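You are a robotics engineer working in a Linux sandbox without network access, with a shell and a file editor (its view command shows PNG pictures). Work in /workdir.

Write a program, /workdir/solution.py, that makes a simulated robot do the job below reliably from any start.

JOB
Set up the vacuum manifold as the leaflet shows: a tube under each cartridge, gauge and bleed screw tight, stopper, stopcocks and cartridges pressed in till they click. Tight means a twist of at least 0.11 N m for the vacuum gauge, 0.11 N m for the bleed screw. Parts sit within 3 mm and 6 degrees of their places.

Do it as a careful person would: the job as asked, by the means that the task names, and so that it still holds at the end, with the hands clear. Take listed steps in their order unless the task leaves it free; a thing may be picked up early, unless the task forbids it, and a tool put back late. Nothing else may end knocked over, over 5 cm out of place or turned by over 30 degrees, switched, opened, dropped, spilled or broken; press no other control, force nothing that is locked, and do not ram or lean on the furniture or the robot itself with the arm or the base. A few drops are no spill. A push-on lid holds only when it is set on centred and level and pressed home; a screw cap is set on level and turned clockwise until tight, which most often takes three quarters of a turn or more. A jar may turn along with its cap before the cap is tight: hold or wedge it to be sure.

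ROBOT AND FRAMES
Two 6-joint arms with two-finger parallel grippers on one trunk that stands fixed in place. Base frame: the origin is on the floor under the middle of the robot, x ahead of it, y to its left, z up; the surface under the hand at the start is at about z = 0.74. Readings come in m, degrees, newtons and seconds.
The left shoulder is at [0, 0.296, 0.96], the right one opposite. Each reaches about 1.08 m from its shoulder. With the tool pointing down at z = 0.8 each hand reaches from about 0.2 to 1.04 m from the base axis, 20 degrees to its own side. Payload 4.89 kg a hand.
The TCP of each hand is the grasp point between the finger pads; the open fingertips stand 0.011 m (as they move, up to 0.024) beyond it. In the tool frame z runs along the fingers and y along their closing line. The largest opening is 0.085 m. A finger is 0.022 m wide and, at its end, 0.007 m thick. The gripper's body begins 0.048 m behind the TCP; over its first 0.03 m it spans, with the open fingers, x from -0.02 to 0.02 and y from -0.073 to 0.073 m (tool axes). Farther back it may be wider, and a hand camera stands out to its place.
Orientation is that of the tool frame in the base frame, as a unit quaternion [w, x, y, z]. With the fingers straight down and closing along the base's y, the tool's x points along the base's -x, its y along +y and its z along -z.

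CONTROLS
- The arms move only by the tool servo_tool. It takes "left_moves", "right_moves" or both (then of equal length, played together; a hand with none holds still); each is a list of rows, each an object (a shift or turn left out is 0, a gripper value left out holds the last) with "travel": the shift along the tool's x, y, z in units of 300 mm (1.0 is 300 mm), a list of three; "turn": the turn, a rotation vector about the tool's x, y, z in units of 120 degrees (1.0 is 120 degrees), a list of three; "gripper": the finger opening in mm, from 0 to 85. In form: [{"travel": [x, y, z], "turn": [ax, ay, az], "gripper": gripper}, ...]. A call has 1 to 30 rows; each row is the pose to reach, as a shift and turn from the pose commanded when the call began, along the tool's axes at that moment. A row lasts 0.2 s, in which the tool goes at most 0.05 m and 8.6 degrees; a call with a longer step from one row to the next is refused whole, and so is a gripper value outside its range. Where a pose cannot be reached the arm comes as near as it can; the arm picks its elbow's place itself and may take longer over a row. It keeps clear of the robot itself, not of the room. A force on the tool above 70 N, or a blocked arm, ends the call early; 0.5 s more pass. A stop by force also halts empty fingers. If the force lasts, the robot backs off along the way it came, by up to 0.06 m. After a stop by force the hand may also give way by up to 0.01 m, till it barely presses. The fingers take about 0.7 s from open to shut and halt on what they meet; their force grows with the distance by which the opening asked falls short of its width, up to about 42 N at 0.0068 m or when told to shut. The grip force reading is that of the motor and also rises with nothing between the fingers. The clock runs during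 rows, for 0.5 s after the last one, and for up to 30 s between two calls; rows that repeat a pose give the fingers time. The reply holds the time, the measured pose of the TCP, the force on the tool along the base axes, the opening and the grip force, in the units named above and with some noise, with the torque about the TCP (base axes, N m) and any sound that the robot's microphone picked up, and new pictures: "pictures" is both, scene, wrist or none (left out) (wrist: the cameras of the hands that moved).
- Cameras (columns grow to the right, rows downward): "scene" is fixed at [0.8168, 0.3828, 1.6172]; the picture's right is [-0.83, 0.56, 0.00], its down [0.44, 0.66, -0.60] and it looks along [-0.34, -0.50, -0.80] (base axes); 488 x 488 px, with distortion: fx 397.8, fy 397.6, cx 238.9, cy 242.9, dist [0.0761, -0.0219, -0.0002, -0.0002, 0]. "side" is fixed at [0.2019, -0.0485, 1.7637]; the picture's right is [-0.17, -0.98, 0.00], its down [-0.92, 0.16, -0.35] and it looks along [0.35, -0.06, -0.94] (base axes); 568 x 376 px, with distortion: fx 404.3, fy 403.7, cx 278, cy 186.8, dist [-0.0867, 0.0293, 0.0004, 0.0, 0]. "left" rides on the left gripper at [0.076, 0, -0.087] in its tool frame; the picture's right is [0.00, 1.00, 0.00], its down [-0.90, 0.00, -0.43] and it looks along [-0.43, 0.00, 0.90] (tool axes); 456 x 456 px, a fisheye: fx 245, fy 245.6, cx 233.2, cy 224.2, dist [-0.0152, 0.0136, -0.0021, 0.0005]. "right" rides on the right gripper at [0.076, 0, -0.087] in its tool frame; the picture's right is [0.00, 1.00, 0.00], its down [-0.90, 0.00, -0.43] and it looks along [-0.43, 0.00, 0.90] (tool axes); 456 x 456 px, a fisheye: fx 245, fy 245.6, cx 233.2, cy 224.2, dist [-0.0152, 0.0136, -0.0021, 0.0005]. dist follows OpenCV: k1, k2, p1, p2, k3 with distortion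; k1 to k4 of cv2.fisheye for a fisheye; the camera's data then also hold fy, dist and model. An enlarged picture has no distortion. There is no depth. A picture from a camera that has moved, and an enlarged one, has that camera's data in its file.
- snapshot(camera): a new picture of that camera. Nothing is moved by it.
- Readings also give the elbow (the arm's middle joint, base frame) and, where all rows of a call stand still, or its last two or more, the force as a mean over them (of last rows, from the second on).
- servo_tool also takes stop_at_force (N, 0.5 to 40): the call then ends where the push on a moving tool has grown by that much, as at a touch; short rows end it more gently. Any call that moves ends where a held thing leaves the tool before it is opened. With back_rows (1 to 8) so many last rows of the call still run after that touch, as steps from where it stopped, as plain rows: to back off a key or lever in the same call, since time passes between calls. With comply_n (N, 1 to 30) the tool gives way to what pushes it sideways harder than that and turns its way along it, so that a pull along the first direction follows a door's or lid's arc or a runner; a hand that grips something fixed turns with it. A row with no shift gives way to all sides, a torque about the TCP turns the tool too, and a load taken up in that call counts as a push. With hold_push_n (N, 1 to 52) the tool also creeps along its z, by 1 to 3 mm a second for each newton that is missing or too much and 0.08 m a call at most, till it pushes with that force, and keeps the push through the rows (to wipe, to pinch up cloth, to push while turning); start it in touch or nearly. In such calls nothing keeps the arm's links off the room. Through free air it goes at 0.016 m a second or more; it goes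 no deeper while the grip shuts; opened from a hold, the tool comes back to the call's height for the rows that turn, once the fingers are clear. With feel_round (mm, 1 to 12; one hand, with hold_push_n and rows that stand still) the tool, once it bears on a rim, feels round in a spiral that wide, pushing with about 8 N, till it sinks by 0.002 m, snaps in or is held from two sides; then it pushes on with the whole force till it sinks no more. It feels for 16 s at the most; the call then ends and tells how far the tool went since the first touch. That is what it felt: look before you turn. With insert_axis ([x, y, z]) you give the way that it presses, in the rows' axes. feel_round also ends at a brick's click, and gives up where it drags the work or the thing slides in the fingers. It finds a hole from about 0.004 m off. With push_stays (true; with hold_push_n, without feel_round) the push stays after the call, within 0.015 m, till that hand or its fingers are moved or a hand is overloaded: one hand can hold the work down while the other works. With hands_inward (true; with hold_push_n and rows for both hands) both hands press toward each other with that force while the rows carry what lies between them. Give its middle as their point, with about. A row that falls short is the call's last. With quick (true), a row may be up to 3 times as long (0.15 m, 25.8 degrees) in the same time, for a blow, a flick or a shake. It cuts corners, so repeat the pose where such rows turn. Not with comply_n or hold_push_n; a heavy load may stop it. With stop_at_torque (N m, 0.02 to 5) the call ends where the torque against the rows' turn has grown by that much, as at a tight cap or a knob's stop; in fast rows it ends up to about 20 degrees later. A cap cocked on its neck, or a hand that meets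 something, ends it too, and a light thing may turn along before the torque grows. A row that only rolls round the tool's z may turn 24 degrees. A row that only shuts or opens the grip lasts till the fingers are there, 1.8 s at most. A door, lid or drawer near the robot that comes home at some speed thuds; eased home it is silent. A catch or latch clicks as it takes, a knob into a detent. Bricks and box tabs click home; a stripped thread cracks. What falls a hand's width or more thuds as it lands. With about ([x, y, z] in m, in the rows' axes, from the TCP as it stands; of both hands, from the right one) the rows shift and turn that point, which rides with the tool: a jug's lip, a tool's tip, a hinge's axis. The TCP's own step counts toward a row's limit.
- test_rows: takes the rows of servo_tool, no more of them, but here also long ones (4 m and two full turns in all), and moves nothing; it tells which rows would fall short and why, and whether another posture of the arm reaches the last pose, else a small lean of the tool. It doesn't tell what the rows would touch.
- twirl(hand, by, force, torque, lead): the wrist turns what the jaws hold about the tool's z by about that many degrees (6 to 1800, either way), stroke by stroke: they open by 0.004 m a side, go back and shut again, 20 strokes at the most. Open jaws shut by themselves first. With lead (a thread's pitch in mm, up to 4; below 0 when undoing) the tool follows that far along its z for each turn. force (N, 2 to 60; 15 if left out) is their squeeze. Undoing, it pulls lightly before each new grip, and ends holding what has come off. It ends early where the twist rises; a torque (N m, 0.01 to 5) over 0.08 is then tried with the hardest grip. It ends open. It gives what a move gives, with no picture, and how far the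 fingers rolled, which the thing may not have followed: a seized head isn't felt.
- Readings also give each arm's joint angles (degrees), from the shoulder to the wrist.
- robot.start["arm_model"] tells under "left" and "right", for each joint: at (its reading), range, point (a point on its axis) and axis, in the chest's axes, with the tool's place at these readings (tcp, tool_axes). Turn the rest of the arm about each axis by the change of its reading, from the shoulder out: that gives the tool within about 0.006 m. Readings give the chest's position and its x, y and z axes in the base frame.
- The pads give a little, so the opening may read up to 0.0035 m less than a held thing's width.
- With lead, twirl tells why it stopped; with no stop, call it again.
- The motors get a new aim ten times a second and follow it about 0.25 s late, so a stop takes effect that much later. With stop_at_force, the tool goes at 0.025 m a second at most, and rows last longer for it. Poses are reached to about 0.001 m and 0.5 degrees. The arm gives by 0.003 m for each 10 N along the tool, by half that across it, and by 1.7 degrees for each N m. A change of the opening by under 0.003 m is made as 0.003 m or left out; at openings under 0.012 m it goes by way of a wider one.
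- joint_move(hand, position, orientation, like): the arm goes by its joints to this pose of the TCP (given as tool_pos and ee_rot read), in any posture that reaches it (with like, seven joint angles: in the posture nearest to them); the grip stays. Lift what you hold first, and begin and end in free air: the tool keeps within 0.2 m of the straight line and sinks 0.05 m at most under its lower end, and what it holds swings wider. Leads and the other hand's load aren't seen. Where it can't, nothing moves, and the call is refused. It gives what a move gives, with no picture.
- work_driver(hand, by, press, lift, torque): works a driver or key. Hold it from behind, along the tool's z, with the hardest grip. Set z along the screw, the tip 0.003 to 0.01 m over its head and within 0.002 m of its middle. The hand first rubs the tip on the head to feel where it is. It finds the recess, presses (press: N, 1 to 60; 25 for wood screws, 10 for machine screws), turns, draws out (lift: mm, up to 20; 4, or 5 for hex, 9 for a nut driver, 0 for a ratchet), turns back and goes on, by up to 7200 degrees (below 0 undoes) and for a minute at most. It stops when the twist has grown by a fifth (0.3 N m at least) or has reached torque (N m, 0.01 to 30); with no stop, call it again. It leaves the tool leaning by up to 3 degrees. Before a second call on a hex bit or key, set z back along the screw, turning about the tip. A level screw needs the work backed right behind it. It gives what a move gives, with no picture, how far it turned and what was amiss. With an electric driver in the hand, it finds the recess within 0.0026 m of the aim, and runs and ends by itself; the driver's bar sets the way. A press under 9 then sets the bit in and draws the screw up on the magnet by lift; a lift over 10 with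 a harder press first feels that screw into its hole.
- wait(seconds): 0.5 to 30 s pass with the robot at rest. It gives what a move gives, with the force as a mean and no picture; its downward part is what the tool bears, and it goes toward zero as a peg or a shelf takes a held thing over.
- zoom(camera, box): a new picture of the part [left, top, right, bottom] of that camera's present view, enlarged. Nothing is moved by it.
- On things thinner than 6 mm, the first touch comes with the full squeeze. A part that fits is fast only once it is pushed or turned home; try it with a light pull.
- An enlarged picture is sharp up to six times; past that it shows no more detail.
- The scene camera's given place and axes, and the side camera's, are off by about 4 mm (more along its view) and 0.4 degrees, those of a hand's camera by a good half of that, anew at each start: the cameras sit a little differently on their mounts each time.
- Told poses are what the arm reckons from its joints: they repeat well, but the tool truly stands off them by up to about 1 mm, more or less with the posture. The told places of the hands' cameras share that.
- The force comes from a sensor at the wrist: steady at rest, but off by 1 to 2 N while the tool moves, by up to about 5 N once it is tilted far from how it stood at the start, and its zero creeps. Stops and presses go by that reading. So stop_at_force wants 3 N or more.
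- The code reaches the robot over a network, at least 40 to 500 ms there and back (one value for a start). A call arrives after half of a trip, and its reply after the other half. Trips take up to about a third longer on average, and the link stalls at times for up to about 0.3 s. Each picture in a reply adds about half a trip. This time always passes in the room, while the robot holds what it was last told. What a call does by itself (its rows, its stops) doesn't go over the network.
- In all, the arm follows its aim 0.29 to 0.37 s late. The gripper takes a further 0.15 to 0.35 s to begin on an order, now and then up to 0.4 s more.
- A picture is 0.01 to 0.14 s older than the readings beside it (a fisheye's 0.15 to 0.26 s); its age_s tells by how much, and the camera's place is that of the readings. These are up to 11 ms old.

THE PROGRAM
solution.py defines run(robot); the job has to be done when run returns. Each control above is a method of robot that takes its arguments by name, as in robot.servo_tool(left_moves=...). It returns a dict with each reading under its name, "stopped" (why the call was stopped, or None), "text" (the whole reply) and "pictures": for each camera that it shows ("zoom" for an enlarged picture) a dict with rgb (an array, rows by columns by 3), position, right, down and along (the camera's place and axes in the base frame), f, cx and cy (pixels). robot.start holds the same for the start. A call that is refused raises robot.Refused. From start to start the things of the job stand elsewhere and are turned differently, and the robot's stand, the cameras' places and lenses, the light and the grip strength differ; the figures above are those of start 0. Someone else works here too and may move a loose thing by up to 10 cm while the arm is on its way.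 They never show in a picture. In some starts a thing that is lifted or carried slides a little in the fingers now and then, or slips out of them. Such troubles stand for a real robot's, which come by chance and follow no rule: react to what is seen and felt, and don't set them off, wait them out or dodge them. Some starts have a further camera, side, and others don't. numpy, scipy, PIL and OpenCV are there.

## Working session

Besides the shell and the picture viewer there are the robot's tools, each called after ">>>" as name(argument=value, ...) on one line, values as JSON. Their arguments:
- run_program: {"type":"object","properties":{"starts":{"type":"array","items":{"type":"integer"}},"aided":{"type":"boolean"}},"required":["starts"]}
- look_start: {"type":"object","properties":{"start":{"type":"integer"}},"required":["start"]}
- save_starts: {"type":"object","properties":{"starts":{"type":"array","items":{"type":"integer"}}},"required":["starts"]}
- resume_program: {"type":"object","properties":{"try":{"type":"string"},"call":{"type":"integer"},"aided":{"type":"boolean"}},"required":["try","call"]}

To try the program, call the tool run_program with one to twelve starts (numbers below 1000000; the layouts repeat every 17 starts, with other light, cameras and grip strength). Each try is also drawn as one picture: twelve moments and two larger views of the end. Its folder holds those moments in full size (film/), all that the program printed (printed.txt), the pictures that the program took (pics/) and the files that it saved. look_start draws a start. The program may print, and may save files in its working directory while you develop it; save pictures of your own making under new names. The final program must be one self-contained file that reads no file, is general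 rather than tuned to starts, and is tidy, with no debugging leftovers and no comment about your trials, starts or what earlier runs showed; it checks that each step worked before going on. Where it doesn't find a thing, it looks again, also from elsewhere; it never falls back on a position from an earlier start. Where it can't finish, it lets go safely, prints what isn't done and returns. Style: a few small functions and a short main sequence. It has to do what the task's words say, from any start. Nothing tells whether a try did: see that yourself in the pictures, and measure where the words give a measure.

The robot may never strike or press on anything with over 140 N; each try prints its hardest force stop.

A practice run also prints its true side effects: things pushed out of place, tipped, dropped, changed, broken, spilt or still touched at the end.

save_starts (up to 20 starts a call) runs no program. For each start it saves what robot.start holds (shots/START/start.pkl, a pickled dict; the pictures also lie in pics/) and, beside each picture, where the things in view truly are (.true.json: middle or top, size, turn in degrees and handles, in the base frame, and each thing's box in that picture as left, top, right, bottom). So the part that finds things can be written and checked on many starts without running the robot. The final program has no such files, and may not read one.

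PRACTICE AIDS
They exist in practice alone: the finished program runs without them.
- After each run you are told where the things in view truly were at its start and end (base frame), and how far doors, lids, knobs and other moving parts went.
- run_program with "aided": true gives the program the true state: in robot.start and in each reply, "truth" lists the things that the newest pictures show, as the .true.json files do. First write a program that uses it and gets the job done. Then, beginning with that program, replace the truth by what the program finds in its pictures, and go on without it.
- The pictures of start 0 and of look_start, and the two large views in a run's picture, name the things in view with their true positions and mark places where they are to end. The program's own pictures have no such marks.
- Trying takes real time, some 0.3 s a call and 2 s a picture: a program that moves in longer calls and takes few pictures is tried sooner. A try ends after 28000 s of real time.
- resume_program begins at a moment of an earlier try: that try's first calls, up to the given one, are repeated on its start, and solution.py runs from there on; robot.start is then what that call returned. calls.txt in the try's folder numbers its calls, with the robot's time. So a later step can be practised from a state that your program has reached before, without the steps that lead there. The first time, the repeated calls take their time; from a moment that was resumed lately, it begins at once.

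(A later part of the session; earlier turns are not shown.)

```bash
cd /workdir && ./cx 030_start25 "fell short" 6 6 1 | cut -c1-330; echo; ./cx 030_start25 "no free way" 5 3 1 | cut -c1-200; echo; ./cx 030_start35 "no free way" 9 14 1 | cut -c1-170
```

```text
## TROUBLE the right arm has no free way
334 1142.0s l n10 -> (654.7 195.3 1047.9 180.0 175.9) gap 84.8 F[ 0.2 -0.9 0.5] 
## plan stopper right shift w 13 less 0 room 70.00 (98.0 410.8 768.3 35.3 134.1)
336 1147.4s l n10 -> (399.6 339.6 1099.9 179.9 179.7) gap 84.8 F[ 0.3 -0.9 0.8] 
337 1151.6s r n15 -> (468.8 81.7 1003.2 -70.3 155.5) gap 32.5 F[-0.1 -1. -0.4] 
338 1155.1s r n15 -> (179.9 376.9 825.4 24.3 136.7) gap 32.5 F[ 1. -1. -0.2] right hand out of reach, approached as far as the arm can: row 12 (row 12: the arm would meet
## TROUBLE the right arm fell short
339 1169.2s r n18 -> (443.8 -81.5 1129.9 -101.6 162.2) gap 32.5 F[-1.4 -0.9 -0.5] 
340 1173.6s r n17 -> (401.3 -340.7 1098.0 -179.8 179.7) gap 32.5 F[-1.3 -0.9 0.2] 
341 1176.6s l n10 -> (654.3 195.7 1047.4 -180.0 176.1) gap 84.8 F[ 0. -0.7 0.8] 
## plan stopper right shift w 13 less 0 room 70.00 (98.0 410.8 768.3 -144.7 134.1)
343 1182.0s l n10 -> (400.0 340.0 1100.5 179.9 179.7) gap 84.8 F[ 0.2 -1.3 1. ] 
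## TROUBLE the right arm has no free way
--

315 1060.5s l n10 -> (584.4 126.1 1047.5 90.0 176.1) gap 84.8 F[ 0.5 -1.3 0.9] 
317 1065.6s l n10 -> (773.6 -29.7 1047.6 30.1 176.0) gap 84.8 F[ 0.6 -0.6 0.8] 
319 1072.2s l n9 -> (523.9 -28.9 1047.8 30.1 176.0) gap 84.8 F[ 0.5 -1.2 0.7] 
## plan stopper right pass w 4.30 less 0 room 70.00 (168.7 238.3 767.3 -90.5 168.0)
321 1084.5s l n22 -> (399.9 339.7 1100.5 179.8 179.7) gap 84.8 F[ 0.2 -1.3 0.7] 
## TROUBLE the right arm has no free way
322 1087.2s l n8 -> (233.6 222.8 948.5 179.9 176.1) gap 84.8 F[ 0.5 -0.5 0.8] 
## plan stopper right pass w 4.30 less 0 room 70.00 (168.7 238.3 767.3 89.5 168.0)
324 1090.9s l n8 -> (400.6 340.1 1100.3 179.8 179.7) gap 84.8 F[-0.4 -1.1 0.9] 
--

435 1118.0s l n5 -> (465.7 -353.8 809.9 18.3 137.5) gap 36.8 F[-0.6 0.1 0. ] 
## measure red cartridge 0.57 4 (544.5 -272.1 755.6 19.4 95.5) was (543.4 -274.6 746.4 -161.3 87.4)
## plan red cartridge left seat w 15.50 less 0 room 21.05 (486.5 -293.6 767.5 20.4 129.5)
437 1120.8s l n5 -> (454.4 -305.6 795.2 20.5 129.7) gap 26.7 F[-0.1 -0.5 0. ] 
438 1123.1s l n8 saf=8 -> (481.2 -295.3 772.1 20.9 129.4) gap 26.7 F[-0.5 -0.7 0.1] 
439 1125.0s l n6 saf=6 -> (486.5 -293.7 767.2 20.9 129.4) gap 26.7 F[-0.6 -0.6 0.6] 
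440 1126.5s l n2 -> (486.7 -293.0 767.1 20.3 129.1) gap 15.5 F[ 0.1 -0.4 0.4] 
441 1127.8s l n3 -> (486.5 -293.8 781.1 20.3 129.1) gap 15.5 F[ 0. -0.3 -0.2] 
442 1129.8s l n6 -> (453.6 -305.4 809.7 20.3 129.1) gap 15.5 F[ 0. -0.1 -0.4] 
## TROUBLE the left arm has no free way
## TROUBLE the left arm has no free way
## TROUBLE the left arm has no free way
443 1163.8s l n17 -> (541.1 -72.4 850.5 118.2 157.2) gap 15.5 F[ 0.5 -0.7 -0.1] 
444 1168.0s l n17 -> (529.0 52.9 943.6 -126.7 150.5) gap 15.5 F[ 1.4 -1.2 1.4] 
445 1171.9s l n16 -> (497.8 -2.1 807.7 -69.7 134.9) gap 15.5 F[ 2. -0.7 1.6] 
446 1177.2s l n24 saf=4 -> (497.0 -1.8 766.1 -70.1 134.6) gap 15.5 F[ 2.5 -0.2 2.6] STOP 24 force |
447 1178.7s l n2 -> (497.0 -1.8 766.0 -70.1 134.6) gap 27.2 F[ 2.5 -0.2 2. ] 
448 1180.8s l n7 -> (480.5 41.5 811.0 -70.1 134.6) gap 27.2 F[ 2.5 -0.6 1.9] 
## plan red cartridge left seat w 15.50 less 0 room 43.43 (496.5 -1.9 768.3 -69.6 135.0)
449 1182.4s l n3 -> (485.8 27.7 800.3 -69.7 134.9) gap 37.2 F[2.6 0. 1.5] 
451 1184.2s l n5 -> (435.4 20.4 810.6 -69.7 134.9) gap 37.2 F[ 3.3 -0.4 1.5] 
## measure red cartridge 0.56 4 (520.0 -57.6 746.2 109.9 87.2) was (517.5 -58.6 750.5 -159.7 90.0)
## plan red cartridge left seat w 15.50 less 0 room 38.97 (499.8 -1.7 766.9 -70.1 137.8)
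453 1186.9s l n5 -> (489.7 27.0 800.1 -69.9 137.7) gap 27.2 F[ 2.2 -0.5 1.4] 
--
```

```bash
cd /workdir; ls; wc -l src/*.py; cat src/e_find.py
```

```text
build.py
cx
dev.py
devhooks.py
ed.py
exp
fits.py
lg
mfits.py
mk_stop.py
mont.py
pics
plan_map.py
runs
shots
solution.py
src
src_ctx4
src_ctx5
src_ctx6
src_ctx7
src_ctx8
start0
stopset.pkl
t_cal.py
t_dim.py
t_held.py
t_held2.py
t_leaf.py
t_pad.py
t_pad2.py
t_pad3.py
t_parts.py
t_pass.py
t_plan.py
t_plate.py
t_reg.py
t_route.py
t_share.py
t_sight.py
t_stand.py
t_stop.py
t_stop2.py
t_stop3.py
t_stop4.py
t_tank.py
tools.py
tr
v
  164 src/a_geom.py
  232 src/b_arm.py
  189 src/c_see.py
  187 src/d_models.py
  178 src/e_find.py
  190 src/f_bench.py
  193 src/g_plan.py
  441 src/h_work.py
   44 src/z_main.py
 1818 total
# ---------------------------------------------------------------- finding things in a picture

LOOSE, RESTING = (3, 3, 2.5, 12, 12, 15), (5, 5, 1, 0.5, 0.5, 15)


def middle_of(thing, frame):
    return spot(frame, *thing.middle)


def sight_fixture(view, fixture, level):
    """The score and pose of a large thing that stands on this level, if it is wholly in view."""
    def shown(frame):
        return view.shows(apply(frame, fixture.marks[:, :3])).mean()

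    centre, middle = shift(*fixture.marks[:, :3].mean(0)), view.on_level(view.middle, level)[0]
    guesses = search(view, fixture, [flat(*middle, yaw) for yaw in range(0, 360, 4)])[:3]
    guesses += [guesses[0] @ centre @ turn(Z, 180) @ inv(centre)] + [guesses[0] @ shift(x) for x in (-38, -28, 28, 38)]
    best = 0, guesses[0]
    for guess in guesses:
        if shown(guess) > 0.6:
            frame, score = fit([view], fixture, guess, ON_LEVEL, (5, 4, 2.5))
            frame, score = fit([view], fixture, frame, UPRIGHT, (2.5, 1.5, 1))
            frame = flat(*view.on_level(view.project(frame[:3, 3]), level)[0], yaw_of(frame))
            best = max(best, (score, frame), key=lambda item: item[0])
    return best if shown(best[1]) > 0.9 else (0, None)


def sight_fallen(view, fixture, dropped):
    """The score and pose of a large thing that fell from this pose and may lie askew on something."""
    x, y, _ = middle_of(fixture, dropped)
    frames = [flat(x, y, TABLE + fixture.middle[2] + height, yaw_of(dropped) + yaw) @ turn(Y, pitch)
              @ shift(*-fixture.middle) for height in (50, 0, 25, 75, 100) for yaw in range(-48, 49, 4)
              for pitch in range(-20, 21, 10)]
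    fits = []
    for guess, roll in itertools.product(search(view, fixture, frames, 2)[:8], (0, 15, -15, 30, -30, 45, -45)):
        axes = guess @ shift(*fixture.middle) @ turn(X, roll)
        fits.append(fit([view], fixture, axes @ shift(*-fixture.middle), ANY_WAY, (7, 5, 4, 3, 2, 1.5, 1), axes=axes))
    frame, score = max(fits, key=lambda item: item[1])
    return score, frame


def blobs(view, paint, solids):
    """The points where patches of this paint lie on the solids."""
    least_width, least_area, most_area = (9, 350, 3600) if paint == "white" else (3, 25, 4000)
    _, labels = cv2.connectedComponents(np.uint8(view.paints[paint] > 0.55))
    depth = cv2.distanceTransform(np.uint8(labels > 0), cv2.DIST_L2, 3)
    points = []
    for label in np.unique(labels[depth > 1.5]):
        patch = labels == label
        point = view.hit(np.argwhere(patch).mean(0)[::-1], solids)
        pixel = norm(point - view.eye) / view.focal
        if 2 * depth[patch].max() * pixel > least_width and least_area < patch.sum() * pixel ** 2 < most_area:
            points.append(point)
    return points


def dark_spots(view, solids, known):
    """The points of the solids that look black beside the known things, the darkest first."""
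    size = 4 * view.focal / view.distance
    dark = cv2.GaussianBlur(view.paints["black"] * view.beside(known), (0, 0), size)
    peaks = np.argwhere((dark == ndimage.maximum_filter(dark, int(5 * size))) & (dark > 0.35))
    return [view.hit(peak[::-1], solids) for peak in sorted(peaks, key=lambda peak: -dark[tuple(peak)])[:40]]


@functools.cache
def attitudes(part):
    """The ways a part may stand, lie or lean, and whether each is one of rest on the table."""
    finned = bool(part.fin)
    ways = [(turn(Z, yaw) @ turn(Y, tilt), True) for tilt in (0, 180) for yaw in range(0, 360, 30 if finned else 360)]
    ways += [(turn(Z, yaw) @ turn(Y, part.lie) @ turn(Z, roll), True)
             for yaw in range(0, 360, 10) for roll in ((70, -70) if finned else (0,))]
    return ways + [(turn(Z, yaw) @ turn(Y, tilt) @ turn(Z, roll), False) for tilt in (25, 50, 72, 102, 125)
                   for yaw in range(0, 360, 15) for roll in ((90, 180, -90) if finned else (0,))]


def paint_template(outlines, paints, wanted):
    """A filter that answers with 1 to a part that shows just these outlines, and its top left corner."""
    corner = np.floor(np.vstack(outlines).min(0)).astype(int) - 3
    labels = np.zeros((np.vstack(outlines).max(0) - corner + 4).astype(int)[::-1], np.uint8)
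    for outline, paint in zip(outlines, paints):
        hull = cv2.convexHull(np.int32((outline - corner) * 8))
        cv2.fillConvexPoly(labels, hull, wanted.index(paint) + 1 if paint in wanted else 0, shift=3)
    layers, total = [], 1e-9
    for index, paint in enumerate(wanted, 1):
        inside = np.float32(labels == index)
        ring = cv2.dilate(inside, np.ones((3, 3), np.uint8), iterations=2) - inside
        weight = np.sqrt(inside.sum()) * (0.6 if paint == "white" else 1)
        layers.append(weight * (inside / (inside.sum() + 1e-6) - 0.7 * ring / (ring.sum() + 1e-6)))
        total += weight
    return np.float32(np.dstack(layers) / max(total, 8)), corner


def best_guess(view, part, guesses):
    """Fits a part from the best few guesses that differ. Gives the best score and pose."""
    guesses.sort(key=lambda guess: -guess[0])
    found = []
    for match, middle, spin, at_rest in guesses:
        if match < max(0.3, guesses[0][0] - 0.15) or len(found) == 5:
            break
        if all(spin[:3, 2] @ other[:3, 2] < 0.9 or part.fin and spin[:3, 0] @ other[:3, 0] < 0.5 or at_rest > rested
               for _, _, other, rested in found):
            frame, score = fit([view], part, shift(*middle) @ spin @ shift(*-part.middle), RESTING if at_rest else LOOSE,
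                               (3, 2, 1.2, 0.8), axes=shift(*middle))
            found.append(((match + score + 0.04 * at_rest) / 2, frame, spin, at_rest))
    return max(found, key=lambda item: item[0], default=(0, None))[:2]


def poses_at(view, part, point):
    """Yields a part's attitudes with its middle in line with a point that it rests near."""
    shell = skin(part.solids) - part.middle
    for spin, at_rest in attitudes(part):
        in_hole = STEM[2] * (spin[2, 2] > 0.99 and point[2] > TABLE + 8)
        yield view.on_level(view.project(point), point[2] - in_hole - apply(spin, shell)[:, 2].min())[0], spin, at_rest


class Cutout:
    """A square of a picture round a point, in cells of a given size."""

    def __init__(self, view, point, reach, cell):
        self.view, self.centre, self.half = view, view.project(point), int(reach / cell)
        self.scale = norm(point - view.eye) / view.focal / cell

    def of(self, image):
        mapping = np.column_stack([np.eye(2) * self.scale, self.half - self.scale * self.centre])
        return cv2.warpAffine(cv2.GaussianBlur(image, (0, 0), 0.4 / self.scale), mapping, (2 * self.half,) * 2)

    def cells(self, points):
        return (self.view.project(points) - self.centre) * self.scale + self.half

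    def match(self, maps, template, corner, height):
        """How well a template matches at best, and where the point then is at this height."""
        _, score, _, place = cv2.minMaxLoc(cv2.matchTemplate(maps, template, cv2.TM_CCORR))
        return score, self.view.on_level(self.centre + (place - corner) / self.scale, height)[0]


def sight_by_paint(view, part, point):
    """The score and pose of a small part that rests near this point."""
    wanted = sorted(set(part.paints) & set(view.paints))
    cutout = Cutout(view, point, 0.8 * part.length + 27, 1.25)
    maps = cutout.of(np.dstack([view.paints[paint] for paint in wanted]))
    guesses = []
    for middle, spin, at_rest in poses_at(view, part, point):
        shells = [middle + apply(spin, solid.points - part.middle) for solid in part.solids]
        order = np.argsort([-norm(shell.mean(0) - view.eye) for shell in shells])
        template, corner = paint_template([cutout.cells(shells[i]) for i in order], [part.paints[i] for i in order], wanted)
        if max(template.shape) <= len(maps):
            match, middle = cutout.match(maps, template, corner, middle[2])
            guesses.append((match + 0.04 * at_rest, middle, spin, at_rest))
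    return best_guess(view, part, guesses)


def sight_by_edges(view, part, point):
    """The score and pose of a black part near this point. Its sharp edges tell it from a shadow."""
    cutout = Cutout(view, point, 35, 0.36)
    grey = np.log(cutout.of(view.rgb) + 25)
    fine = cv2.GaussianBlur(grey, (0, 0), 0.7) - cv2.GaussianBlur(grey, (0, 0), 3)
    field = ((np.gradient(fine, axis=1) + 1j * np.gradient(fine, axis=0)) ** 2).mean(2)
    field *= (cutout.of(view.beside(view.hand_solids)) > 0.99) / (np.abs(field) + 0.006 ** 2)
    dark = cutout.of(np.minimum(3 * view.paints["black"], 1) - 2 * sum(view.paints[hue] for hue in HUES))
    maps = cv2.GaussianBlur(np.float32(np.dstack([field.real, field.imag, dark])), (0, 0), 1)
    guesses = []
    for middle, spin, at_rest in poses_at(view, part, point):
        if at_rest:
            frame = shift(*middle) @ spin @ shift(*-part.middle)
            edges = part.edges(view, frame)
            starts, ends = (cutout.cells(apply(frame, edges[:, :3] + step * edges[:, 3:6])) for step in (0, 0.1))
            inside, corner = paint_template([cutout.cells(apply(frame, solid.points)) for solid in part.solids],
                                            part.paints, ["black"])
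            lines = np.zeros(inside.shape[:2], np.complex64)
            np.add.at(lines, tuple(np.rint(starts - corner).astype(int).T[::-1]), -(unit(ends - starts) @ (1, 1j)) ** 2 / len(edges))
            template = np.dstack([lines.real, lines.imag, 0.35 * np.maximum(inside, 0)])
            match, middle = cutout.match(maps, template, corner, middle[2])
            guesses.append((match - 0.05 * abs(spin[2, 2]), middle, spin, at_rest))
    return best_guess(view, part, guesses)


def sight_part(view, part, point):
    return (sight_by_edges if part is STOPPER else sight_by_paint)(view, part, point)
```

```bash
cd /workdir; cat src/f_bench.py
```

```text
# ---------------------------------------------------------------- the bench


class Bench:
    """The two hands and what is known of the things round them.

    at holds the poses of the things that are found and not in a hand, lost the last poses of those
    that are missing. doubts are places where a part seemed to be but was not, and misses are the
    tool's poses in grasps that failed.
    """

    def __init__(self, robot):
        self.at, self.lost, self.seated, self.doubts, self.misses = {}, {}, [], [], []
        self.in_stand = list(TUBES)
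        self.room = [box((200, 1500), (-900, 900), (0, 950))]
        self.hands = left, right = Hand(robot, "left", self.lost), Hand(robot, "right", self.lost)
        left.other, right.other = right, left

    def solids(self, without=None, level=TABLE):
        things = [placed(thing.solids, frame) for thing, frame in self.at.items() if thing is not without]
        return [box((100, 1500), (-900, 1500), (0, level)), *self.room, *itertools.chain(*things)]

    def hiders(self, things):
        return [solid for thing in things if thing in self.at for solid in placed(thing.opaque, self.at[thing])]

    def fixed(self):
        """The solids that are not to be pushed."""
        return self.room + self.hiders(thing for thing in self.at if thing not in FITTINGS)

    def seat_of(self, thing):
        return self.at[thing.seat.carrier] @ thing.seat.pose

    def update(self, thing, frame):
        """Notes a thing's pose. What is assembled moves as one, and the stand carries its tubes."""
        group = [TANK, *self.seated]
        if thing in group and thing in self.at:
            change = frame @ inv(self.at[thing])
            self.at.update({member: change @ self.at[member] for member in group})
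        if thing is STAND:
            self.at.update({tube: frame @ shift(x, 0, 4) for tube, x in zip(self.in_stand[::-1], TUBE_SEATS[::-1])})
        self.at[thing] = frame

    def forget(self, thing, doubt):
        self.lost[thing] = self.at.pop(thing)
        self.doubts.append((thing, middle_of(thing, self.lost[thing]), doubt))

    def park(self, hand):
        if apart(hand.tool, hand.park) > 5:
            hand.travel(hand.park, self.solids())

    def go(self, hand, goal, gap=None):
        """Takes a hand to the goal, with the other one out of the way."""
        self.park(hand.other)
        hand.travel(goal, self.solids(), gap)

    def face(self, point, direction, distance):
        """Takes a hand's camera to where it sees a point from about this direction. Gives that hand, if any."""
        options = []
        for hand, spin, lean in itertools.product(self.hands, range(-150, 181, 30), (0, 0.25, 0.55)):
            along = unit(np.add(direction, lean * unit((point - hand.chain.base) * (1, 1, 0))))
            tool = (frame_along(along, -X, point) @ turn(Z, spin) @ shift(z=-distance) @ turn(Y, 4)
                    @ shift(*-CAMERA[:3, 3]))
            options.append((effort(hand, tool) + 120 * lean + 200 * bool(hand.thing), hand, tool))
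        near = {hand: self.solids() + hand.other.body(hand.other.park) for hand in self.hands}
        for _, hand, tool in sorted(options, key=lambda option: option[0]):
            if hand.arm_fits(tool, near[hand]) and hand.room_along([hand.chain.joints(tool)], near[hand], 85) > 20:
                self.go(hand, tool, None if hand.thing else 85)
                return hand
        return None

    def survey(self, focus, near=False):
        """Yields pictures of the table: from above, nearest to the focus first, then from the sides."""
        middle = self.at[PLATE][:3, 3] if PLATE in self.at else np.array([730, -330, TABLE])
        rows = (-90, 110, 310, 500) if PLATE in self.at else (0, 200)
        shots = [(focus, -Z, 300, 370)] * near
        for columns, direction in (((-150, 100), -Z), ((-300, -30, 230), (0.2, 0.3, -1)), ((-150, 100), (0.4, -0.3, -1))):
            places = sorted((middle + (x, y, 0) for x in columns for y in rows), key=lambda place: norm(place - focus))
            shots += [(place, direction, 400, 470) for place in places]
        for place, direction, distance, width in shots:
            hand = self.face(place, direction, distance)
            if hand:
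                yield hand.look(place, width)


def effort(hand, tool):
    """A cost for how far a pose is from the hand's present one and from its own side."""
    return 0.15 * angle_between(hand.tool, tool) + 0.03 * apart(hand.tool, tool) + 0.05 * apart(hand.park, tool)


def below(point):
    return np.array([point[0], point[1], TABLE])


def calibrate(bench):
    """Finds how each camera sits on its mount from the look of its own finger pads."""
    for hand in bench.hands:
        hand.travel(hand.park, bench.solids(), gap=50)
        hand.stay(3)
        view = hand.look(spot(hand.tool, z=5), 80)
        view.hand_solids = []
        frame, score = max((fit([view], Pads(), hand.tool @ shift(*guess), (9, 9, 9, 0, 0, 0), (4, 3, 2, 1.2, 0.8, 0.5, 0.4))
                            for guess in itertools.product((0, -4, 4), (0, -4, 4), (0, -6, 6))), key=lambda item: item[1])
        if score > 0.45:
            hand.eye = spot(inv(frame), *view.eye)
        note('mount', hand.eye, float(score))  # DEV


def find_fixtures(bench, wanted, focus, near=False):
    """Looks over the table until all these large things are found."""
    wanted = list(wanted)
    for count, view in enumerate(bench.survey(focus, near)):
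        for fixture in list(wanted):
            model = tube_stand(len(bench.in_stand)) if fixture is STAND else fixture
            score, frame = sight_fixture(view, model, bench.at[fixture][2, 3] if fixture in bench.seated else TABLE)
            if score < model.sure + 0.15 and fixture in bench.lost and count < 5:
                score, frame = max((score, frame), sight_fallen(view, model, bench.lost[fixture]), key=lambda s: s[0])
            note('sight', fixture.name, float(score), frame is not None and brief(frame))  # DEV
            if score > model.sure:
                wanted.remove(fixture)
                bench.update(fixture, frame)
        if not wanted:
            return
    raise Trouble(f"the {wanted[0].name} was not found")


def sightings(bench, view, parts):
    """The small parts that a picture seems to show, each as score, part and pose."""
    fixed = [thing for thing in bench.at if thing not in parts]
    ground = [box((0, 2000), (-2000, 2000), (0, TABLE)), *bench.room, *bench.hiders(fixed)]
    known = bench.hiders(thing for thing in fixed if isinstance(thing, Part))
    known += [solid for fixture, marks in LOOKALIKES.items() if fixture in bench.at for solid in placed(marks, bench.at[fixture])]
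    found = []
    for paint in view.paints:
        suspects = [part for part in parts if paint in part.paints and (paint != "white" or part in (GAUGE, *TUBES))]
        for point in blobs(view, paint, ground) if suspects else ():
            on_room = clearance([point], bench.room) < 3 and point[2] > TABLE + (40 if paint in HUES else 12)
            if on_room or clearance([point], known) < 4 or view.covered(point[None], view.hand_solids)[0]:
                continue
            for part in suspects:
                score, frame = sight_part(view, part, point)
                if score > 0:
                    score -= sum(doubt for other, place, doubt in bench.doubts
                                 if other is part and norm(middle_of(part, frame) - place) < 12)
                    found.append((score - 0.25 * (1 + unit(point - view.eye)[2]), part, frame))
    taken = []
    for score, part, frame in sorted(found, key=lambda item: -item[0]):
        if clearance([middle_of(part, frame)], taken) > 5:
            taken += placed(part.solids, frame)
            note('  sight', part.name, float(score), brief(frame))  # DEV
            yield score, part, frame


def find_parts(bench, wanted, focus, near=False):
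    """Looks over the table until these small parts are surely found, or for a while if the first one is."""
    held = [hand.thing for hand in bench.hands]
    parts = [part for part in dict.fromkeys([*wanted, *FITTINGS]) if part not in bench.seated + held]
    best = {part: 0.66 if part in bench.at else 0.52 for part in parts}
    for count, view in enumerate(bench.survey(focus, near), 1):
        for score, part, frame in list(sightings(bench, view, parts)):
            if score > best[part]:
                best[part], bench.at[part] = score, frame
        if all(best[part] >= 0.66 for part in wanted) or count >= 6 and wanted[0] in bench.at:
            return
    raise Trouble(f"the {wanted[0].name} was not found")


def find(bench, thing):
    """Finds a thing that is missing. A part that fell right over a hole is looked for in that first."""
    last = bench.at.get(thing, bench.lost.get(thing, bench.at[PLATE]))
    if isinstance(thing, Fixture):
        return find_fixtures(bench, [thing], below(middle_of(thing, last)), near=True)
    if thing in bench.in_stand:
        return find_fixtures(bench, [STAND], bench.at[STAND][:3, 3], near=True)
    holes = [bench.seat_of(thing)] + [bench.at[STAND] @ shift(x, 0, 4) for x in TUBE_SEATS if thing in TUBES]
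    for hole in holes:
        if norm((last - hole)[:2, 3]) < 10 and last[2, 3] > hole[2, 3] + 1:
            bench.at[thing] = pose(last[:3, :3], hole[:3, 3])
            return None
    return find_parts(bench, [thing], below(middle_of(thing, last)), near=last is not bench.at[PLATE])


def find_everything(bench):
    find_fixtures(bench, [PLATE], np.array([830, -400, TABLE]))
    bench.room = surroundings(bench.at[PLATE])
    find_fixtures(bench, [PLATE], bench.at[PLATE][:3, 3], near=True)
    plate = bench.at[PLATE]
    bench.room = surroundings(plate)
    find_fixtures(bench, [TANK, RACK, LID, STAND], plate[:3, 3] + (0, 330, 0))
    find_fixtures(bench, [STAND], bench.at[STAND][:3, 3], near=True)
    find_parts(bench, FITTINGS, plate[:3, 3])
```

```bash
cd /workdir; cat src/h_work.py
```

```text
# ---------------------------------------------------------------- measuring from close by

def glance(hand, thing, frame):
    width = thing.length + 50 if isinstance(thing, Part) else 150
    return [hand.look(spot(frame, *point), width) for point in thing.glances]


def look_twice(hand, thing, frame, solids):
    """Pictures of a thing from where the hand is and, for a small part, from beside that too."""
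    views = glance(hand, thing, frame)
    for aside in ((0, 50), (0, -50), (0, 30), (0, -30), (-40, 0), (30, 0)) if isinstance(thing, Part) else ():
        second = hand.aim @ shift(*aside, -15)
        if hand.arm_fits(second, solids) and gripper_room(second, hand.gap, solids) > 8:
            hand.line(second)
            return views + glance(hand, thing, frame)
    return views


def along_row(frame):
    """A large thing's pose and those one hole further either way, in which it looks much the same."""
    return [frame @ shift(x) for x in (0, -28, 28)]


def guesses(view, thing, frame):
    """Yields lists of poses to fit a loose thing from, the likely ones first; each has a slack and a bonus."""
    if isinstance(thing, Fixture):
        yield [(guess, UPRIGHT, 0.05) for guess in along_row(frame)] + [(frame, ANY_WAY, 0)] * bool(tilt_of(frame) > 0.1)
    elif thing in TUBES and tilt_of(frame) < 10:
        yield [(frame, (3, 3, 1, 1, 1, 0), 0)]
    else:
        lowest = apply(frame, skin(thing.solids))[:, 2].min()
        _, fresh = sight_part(view, thing, view.on_level(view.project(middle_of(thing, frame)), lowest)[0])
        fresh = frame if fresh is None else fresh
        yield [(guess, *leeway) for guess in (frame, fresh) for leeway in ((ANY_WAY, 0), (UPRIGHT, 0.03))]
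        pixel, level = view.project(middle_of(thing, fresh)), TABLE if lowest < TABLE + 8 else lowest
        resting = [spin @ shift(*-thing.middle) for spin, at_rest in attitudes(thing) if at_rest]
        yield [(shift(z=STEM[2]) @ frame, ANY_WAY, 0)] + [
            (shift(*view.on_level(pixel, level - apply(rest, skin(thing.solids))[:, 2].min())[0]) @ rest, RESTING, 0)
            for rest in resting]


def measure(bench, hand, thing):
    """Measures a loose thing from close by. If it is not there, it is forgotten."""
    views = look_twice(hand, thing, bench.at[thing], bench.solids())
    hiders = bench.hiders(other for other in (PLATE, STAND, RACK, LID) if isinstance(thing, Part))
    fits = []
    for tries in guesses(views[0], thing, bench.at[thing]):
        fits += [(*fit(views, thing, guess, slack, hiders=hiders, axes=shift(*middle_of(thing, guess))), bonus)
                 for guess, slack, bonus in tries]
        frame, score, _ = max(fits, key=lambda item: item[1] + item[2])
        if score > thing.sure + 0.07:
            break
    note('measure', thing.name, float(score), len(fits), brief(frame), 'was', brief(bench.at[thing]))  # DEV
    show(views, thing, frame)  # DEV
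    if score < thing.sure:
        bench.forget(thing, max(0.05, 0.3 - 0.6 * score))
        raise Trouble(f"the {thing.name} is not where it was")
    bench.at[thing] = frame


def fit_held(views, hand, slack, hiders=()):
    """Fits what a hand holds, which may have slid, spun or swung about the pads. Gives the score.

    The slack counts along the closing line, across that and along the thing's z.
    """
    thing, frame = hand.thing, hand.tool @ hand.held
    pivot = spot(hand.tool, z=fingertip(hand.gap) - 8)
    if isinstance(thing, Part):
        pivot = spot(frame, z=np.clip(spot(inv(frame), *pivot)[2], 4, thing.length - 4))
    axes = frame_along(frame[:3, 2], hand.tool[:3, 1], pivot)
    fits = [fit(views, thing, frame, slack, (2.5, 1.5, 0.8, 0.5), hiders, axes)]
    for swing, slide, spin in itertools.product(range(-36, 37, 12), (0, -4, 4, -9), (0, -18, 18) if thing in STOPCOCKS else (0,)):
        moved = axes @ turn(X, swing) @ flat(0, 0, slide, spin)
        rival, score = fit(views, thing, moved @ inv(axes) @ frame, np.maximum(slack, (0, 0, 4, 12, 1, 1)), hiders=hiders, axes=moved)
        fits.append((rival, score - 0.07 - 0.002 * angle_between(rival, frame)))
    best, score = max(fits, key=lambda item: item[1])
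    note('held' if hand is views[0].hand else 'offered', thing.name, float(fits[0][1]), float(score), delta(axes, frame, best), 'gap', float(hand.gap))  # DEV
    show(views, thing, best)  # DEV
    if score > 0.33:
        hand.held = inv(hand.tool) @ best
        if tilt_of(inv(frame) @ best) > 9:
            raise Trouble(f"the {thing.name} has swung in the fingers")
    return score


def measure_carrier(bench, hand, carrier):
    """Measures the tank, rack or lid from where the hand is, and finds it anew if it has been moved."""
    frame = bench.at[carrier]
    views = glance(hand, carrier, frame)
    hiders = placed(hand.load, hand.tool) + bench.hiders(thing for thing in bench.seated if isinstance(thing, Part))
    (frame, score), *rivals = (fit(views, carrier, guess, UPRIGHT, (6, 4, 2.5, 1.5, 0.8, 0.5), hiders)
                               for guess in along_row(frame))
    note('carrier', carrier.name, float(score), brief(frame), delta(frame, bench.at[carrier], frame), 'rivals', *(float(r[1]) for r in rivals))  # DEV
    show(views, carrier, frame)  # DEV
    if score < max(carrier.sure, *(rival - 0.05 for _, rival in rivals)):
        find_fixtures(bench, [LID if carrier is LID else TANK], frame[:3, 3], near=True)
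        raise Trouble(f"the {carrier.name} is not where it was")
    bench.update(carrier, frame)


# ---------------------------------------------------------------- taking, passing and laying down

def close_on(bench, hand, thing, frame, grasp):
    """Brings the open fingers round a thing and shuts them."""
    goal = frame @ grasp.pose
    hand.line(goal @ shift(z=-HOVER), gap=grasp.opening)
    hand.line(goal @ shift(z=-8), step=5, rest=0, stop_at_force=8)
    if apart(hand.tool, goal) < 11:
        hand.line(goal, step=2, stop_at_force=6)
    if apart(hand.tool, goal) < 2.5 and max(grasp.width - 4, 0.3) < hand.grip(0) < grasp.width + 2.5:
        hand.thing, hand.grasp, hand.held, hand.tries = thing, grasp, inv(hand.tool) @ frame, 0
        return
    bench.misses.append(goal)
    hand.grip(grasp.opening)
    hand.line(goal @ shift(z=-HOVER))
    raise Trouble(f"the fingers did not close on the {thing.name}")


def let_go(hand):
    hand.thing = None
    hand.grip(hand.grasp.opening)
    hand.line(hand.aim @ shift(z=-65), step=14)


def push(bench, part, hand, tool, move):
    """Shoves a part along the table with the shut fingertips, and finds it again."""
    bench.go(hand, tool @ shift(z=-HOVER), 0)
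    if not hand.line(tool, step=3, stop_at_force=5)["stopped"]:
        hand.line(shift(*move * 1.1) @ tool, step=4, stop_at_force=7)
    bench.lost[part] = shift(*(hand.tool - tool)[:2, 3]) @ bench.at.pop(part)
    hand.line(hand.aim @ shift(z=-HOVER), step=10)
    bench.misses.clear()
    find(bench, part)


def misses_near(bench, thing):
    return sum(norm(miss[:3, 3] - middle_of(thing, bench.at[thing])) < 60 for miss in bench.misses)


def take(bench, thing):
    """Finds a thing, measures it from where the fingers set out and grips it. Gives the hand."""
    if thing not in bench.at or thing in FITTINGS and misses_near(bench, thing):
        find(bench, thing)
    looker = looked = None
    for _ in range(7):
        hand, grasp = choose_grasp(bench, thing)
        hemmed_in = not hand or misses_near(bench, thing) > 2
        plan = hemmed_in and looker and isinstance(thing, Part) and choose_push(bench, thing)
        if plan:
            push(bench, thing, *plan)
            looker = None
        elif not hand:
            looker = bench.face(middle_of(thing, bench.at[thing]), -Z, 170 if isinstance(thing, Part) else 230)
            if looker:
                looked = looker.tool
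                measure(bench, looker, thing)
        else:
            goal = bench.at[thing] @ grasp.pose
            hover = goal @ shift(z=-HOVER)
            if hand is looker and apart(hover, looked) < 15 and angle_between(hover, looked) < 20:
                close_on(bench, hand, thing, bench.at[thing], grasp)
                del bench.at[thing]
                bench.in_stand = [tube for tube in bench.in_stand if tube is not thing]
                return hand
            try:
                bench.go(hand, hover, grasp.opening + 10)
            except Trouble:
                bench.misses.append(goal)
                raise
            measure(bench, hand, thing)
            looker, looked = hand, hover
    raise Trouble(f"no grasp reaches the {thing.name}")


def lift(hand):
    hand.line(shift(z=45 if hand.thing in TUBES else 14) @ hand.aim, step=6, rest=0)
    hand.line(hand.aim @ shift(z=-HOVER), step=15)


def hand_over(bench, giver):
    """Passes a part to the other hand, which takes it from its top end. Gives that hand."""
    part, taker = giver.thing, giver.other
    plan = meeting(bench, giver, part, giver.held, giver.grasp.width, 0.1)
    if not plan:
        set_down(bench, giver)
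        raise Trouble(f"the {part.name} can't be passed as it is held")
    grasp, frame = plan
    if apart(giver.tool @ giver.held, frame) > 3:
        bench.go(giver, frame @ inv(giver.held))
    taker.travel(frame @ grasp.pose @ shift(z=-max(HOVER, part.length - 15)), bench.solids(), grasp.opening + 10)
    fingers = placed(gripper(round(giver.gap)), giver.tool)
    views = look_twice(taker, part, frame, bench.solids() + fingers)
    if fit_held(views, giver, (3, 3, 3, 2.5, 0.8, 12 * bool(part.fin)), fingers) < part.sure - 0.08:
        raise Trouble(f"the {part.name} is not seen in the other hand")
    close_on(bench, taker, part, giver.tool @ giver.held, grasp)
    let_go(giver)
    return taker


def set_down(bench, hand):
    """Lays what the hand holds on a free part of the table, if it can be where both hands reach well."""
    thing, solids = hand.thing, bench.solids()
    now, points = hand.tool @ hand.held, skin(thing.solids)
    lying = isinstance(thing, Part) and abs(now[2, 2]) < 0.9
    axis = now[:3, 2] * (1, 1, 0) if lying else Z * (1 if isinstance(thing, Fixture) else now[2, 2])
    level = frame_along(axis, now[:3, 0]) @ shift(*-thing.middle)
    level = shift(z=TABLE - apply(level, points)[:, 2].min()) @ level
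    places = [bench.at[PLATE][:3, 3] * (1, 1, 0) + (x, y, 0) for x in range(-250, 150, 40) for y in range(0, 500, 40)]
    places.sort(key=lambda place: abs(place[1] + 40) + abs(place[0] - 470) / 2)
    for margin, place, yaw in itertools.product((45, 20, 8), places, (0, 45, -45, 90, -90, 135, -135)):
        frame = shift(*place) @ turn(Z, yaw) @ level
        goal = frame @ inv(hand.held)
        if (clearance(apply(frame, points), solids[1:]) > margin and hand.arm_fits(goal, solids)
                and gripper_room(goal, hand.grasp.opening, solids[1:]) > margin / 2):
            bench.go(hand, shift(z=40) @ goal)
            hand.line(shift(z=-3) @ goal, step=2, stop_at_force=4)
            bench.at[thing] = frame
            return let_go(hand)
    raise Trouble(f"there is no room to lay the {thing.name} down")


# ---------------------------------------------------------------- seating

PROBES = [(0, 0), (2, 0), (-2, 0), (0, 2), (0, -2), (2, 2), (-2, -2), (2, -2), (-2, 2)]


def carry_to_seat(bench, hand):
    """Carries a thing over its seat and measures both. Gives the tool's pose with the thing seated."""
    thing, carrier, up = hand.thing, hand.thing.seat.carrier, shift(z=hand.thing.seat.rise)
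    goal = placement(bench, hand, thing, hand.held, hand.grasp.opening)
    if goal is None:
        set_down(bench, hand)
        raise Trouble(f"the {thing.name} can't be seated as it is held")
    yaw = inv(bench.seat_of(thing)) @ goal @ hand.held
    if carrier is TANK:
        eye = spot(inv(bench.at[TANK]) @ up @ goal @ CAMERA)
        bench.go(hand, shift(*bench.at[TANK][:3, 1] * ((-76 if thing is RACK else -160) - eye[1]) + 15 * Z) @ up @ goal)
        measure_carrier(bench, hand, carrier)
        hand.line(up @ bench.seat_of(thing) @ yaw @ inv(hand.held))
    else:
        bench.go(hand, up @ goal)
        measure_carrier(bench, hand, carrier)
    slack = (0.3, 0.2 if isinstance(thing, Part) else 1, 3, 0.3, 0.5, 10 if thing in STOPCOCKS else 0.5)
    fit_held(glance(hand, thing, hand.tool @ hand.held), hand, slack)
    goal = bench.seat_of(thing) @ yaw @ inv(hand.held)
    hand.line(shift(z=-7) @ up @ goal)
    return goal


def nearest_seat(bench, thing, frame):
    seats = [bench.seat_of(thing) @ turn(Z, yaw) for yaw in thing.seat.yaws]
    seat = min(seats, key=lambda seat: angle_between(seat, frame))
    return seat @ turn(Z, yaw_of(inv(seat) @ frame)) if thing.seat.yaws is ROUND else seat


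def goal_in_place(bench, hand):
    """The tool's pose with its part seated if that already stands in its hole, else None."""
    frame = hand.tool @ hand.held
    seat = nearest_seat(bench, hand.thing, frame)
    aside, above = norm((frame - seat)[:2, 3]), (frame - seat)[2, 3]
    if isinstance(hand.thing, Part) and aside < 5 and abs(above) < (14 if hand.thing in SCREWS else 7) and tilt_of(frame) < 10:
        return shift(*(frame - seat)[:2, 3]) @ seat @ inv(hand.held)
    return None


def height_over(hand, goal):
    return hand.tool[2, 3] - goal[2, 3]


def touch(hand, goal, force=5):
    """Lowers what a hand holds toward the goal till it touches. Gives its height over the goal."""
    if height_over(hand, goal) > 30:
        hand.line(shift(z=8) @ goal, step=5, rest=0, stop_at_force=6)
    if height_over(hand, goal) < 30:
        hand.line(shift(z=-5) @ goal, step=1.5, stop_at_force=force)
    note('touch', hand.thing and hand.thing.name, float(height_over(hand, goal)))  # DEV
    return height_over(hand, goal)


def give_up(hand, goal):
    hand.line(shift(z=hand.thing.seat.rise - height_over(hand, goal)) @ hand.tool, step=8)
    raise Trouble(f"the {hand.thing.name} caught on its way in")


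def probe(bench, hand, goal, enters):
    """Tries whether a thing enters at the goal; where it meets a rim, it tries beside. Gives the goal as found."""
    axes = bench.at[hand.thing.seat.carrier][:3, :2]
    for count, aside in enumerate(PROBES):
        tried = shift(*axes @ aside) @ goal
        if count:
            over = shift(z=height_over(hand, goal) + 4) @ tried
            hand.servo([shift(z=4) @ hand.tool] * 3 + [over] * 3)
        if enters(hand, tried):
            return tried
    return give_up(hand, goal)


def drops_in(hand, goal):
    return touch(hand, goal) < 4.5


def sinks_in(hand, goal):
    """Whether a stem finds its hole at the goal, where it sinks under a push."""
    height = touch(hand, goal, 6)
    if height < 12:
        hand.press(18)
        note('pressed', hand.thing.name, 18, float(height_over(hand, goal)), "snap" in hand.heard)  # DEV
    return "snap" in hand.heard or height_over(hand, goal) < max(4, min(height - 1.5, 6.5))


def feel_in(hand, goal, enough):
    """Lowers a stem or thread into the lid; if that stays over this height, it feels round. Gives its height."""
    if enough < touch(hand, goal) < 13:
        hand.press(10, feel_round=4)
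        note('felt', hand.thing.name, float(height_over(hand, goal)), delta(goal, goal, hand.tool))  # DEV
    return height_over(hand, goal)


def nose_in(bench, hand, goal):
    """Feeds the rack through the tank's mouth: the far end first, swung from side to side till it is in."""
    near = spot(inv(hand.held))[0]
    side = np.sign(near)

    def dipped(height, back=0, swing=0):
        return (goal @ hand.held @ shift(near + side * back, 0, RIM - 9 + height) @ turn(Z, swing) @ turn(Y, -3.5 * side)
                @ shift(-near) @ inv(hand.held))

    hand.line(dipped(20, 3.5), rest=1)
    hand.servo([dipped(max(20 - 1.5 * row, 5), 3.5, 1.2 * np.sin(row * np.pi / 5)) for row in range(1, 31)])
    hand.line(dipped(5))
    goal = probe(bench, hand, dipped(-10), drops_in) @ inv(dipped(-10)) @ goal
    hand.line(shift(z=RIM - 32) @ goal, step=3, rest=1)
    return goal


def release(bench, hand, goal):
    bench.at[hand.thing] = goal @ hand.held
    let_go(hand)


def check_seated(bench, hand, thing):
    """Looks how a thing sits after the hand has let it go."""
    views = glance(hand, thing, bench.at[thing])
    slack = (4, 4, 2, 2, 2, 4) if isinstance(thing, Fixture) else (1, 1, 1, 0.5, 0.5, 10)
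    frame, score = fit(views, thing, bench.at[thing], slack)
    seat = nearest_seat(bench, thing, frame)
    note('seated', thing.name, float(score), delta(seat, seat, frame))  # DEV
    show(views, thing, frame)  # DEV
    bench.at[thing] = frame
    askew = angle_between(frame, seat) > 3 or thing is LID and tilt_of(frame) > 0.9
    if score < thing.sure - 0.1 or apart(frame, seat) > 7 or askew:
        raise Trouble(f"the {thing.name} does not sit right")


def set_in(bench, hand, goal):
    """Stands a tube in its hole."""
    release(bench, hand, probe(bench, hand, goal, drops_in))


def lay_in(bench, hand, goal):
    """Lays the rack into the tank or the lid onto it, and presses it down."""
    thing = hand.thing
    goal = probe(bench, hand, nose_in(bench, hand, goal) if thing is RACK else goal, drops_in)
    hand.press(20 if thing is LID else 8)
    release(bench, hand, goal)
    check_seated(bench, hand, thing)
    frame = bench.at[thing]
    bench.at[thing] = flat(*frame[:3, 3], yaw_of(frame) + 180 * (frame[:3, 0] @ bench.at[TANK][:3, 0] < 0))


def screw_in(bench, hand, goal):
    """Sets a thread into its boss and turns it till it is tight."""
    part = hand.thing
    if feel_in(hand, goal, 7.8) > 11:
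        give_up(hand, goal)
    bench.at[part], hand.thing = hand.tool @ hand.held, None
    if tilt_of(hand.tool) < 175:
        hand.grip(hand.grasp.opening)
        hand.line(upright_over(part, bench.at[part], hand.tool), step=5, stop_at_force=6)
    replies = (hand.call("twirl", hand=hand.name, by=1440, force=25, torque=TIGHT, lead=1.5) for _ in range(4))
    ending = next((reply["stopped"] for reply in replies if reply["stopped"]), "")
    note('twirled', part.name, ending[:50], float(height_over(hand, goal)))  # DEV
    let_go(hand)
    if "rose to the torque" not in ending:
        raise Trouble(f"the {part.name} is not tight")
    bench.at[part] = bench.seat_of(part)
    check_seated(bench, hand, part)


def press_top(hand, part, frame):
    """Presses a part that stands in its hole down with the shut fingertips."""
    home = frame_along(-Z, hand.tool[:3, 0], spot(frame, z=part.length + fingertip(0)))
    hand.line(shift(z=16) @ home, gap=0)
    height = touch(hand, home)
    if -4 < height < 8:
        hand.press(35)
        height = height_over(hand, home)
    note('pressed top', part.name, float(height), "snap" in hand.heard)  # DEV
    hand.line(shift(z=50) @ home, step=10)
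    if not -4 < height < 2:
        raise Trouble(f"the {part.name} did not click")


def click_in(bench, hand, goal):
    """Feeds a stem into its port and presses till it clicks: by the grip or, if that slides, on its top."""
    part, hand.heard = hand.thing, ""
    if part in CARTRIDGES:
        goal = probe(bench, hand, goal, sinks_in)
    elif feel_in(hand, goal, 4) > 4:
        give_up(hand, goal)
    for force in (18, 26):
        if "snap" not in hand.heard:
            hand.press(force)
            note('pressed', part.name, force, float(height_over(hand, goal)), "snap" in hand.heard)  # DEV
    release(bench, hand, goal)
    if "snap" not in hand.heard or "pop" in hand.heard:
        press_top(hand, part, bench.at[part])
    check_seated(bench, hand, part)


def install(bench, thing, fasten):
    """Gets one thing from wherever it is into its seat, or to where it can be taken better."""
    hand, goal = next((hand for hand in bench.hands if hand.thing), None), None
    if not hand:
        hand = take(bench, thing)
        goal = goal_in_place(bench, hand)
        if goal is None:
            lift(hand)
        else:
            hand.line(shift(z=height_over(hand, goal)) @ goal)
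    hand.tries += 1
    if goal is None:
        if hand.grasp.use == "shift" or hand.tries > 3:
            set_down(bench, hand)
            return
        hand = hand_over(bench, hand) if hand.grasp.use == "pass" else hand
        goal = carry_to_seat(bench, hand)
    fasten(bench, hand, goal)
    bench.seated.append(thing)
    if isinstance(thing, Part):
        bench.at[thing] = bench.seat_of(thing)
```

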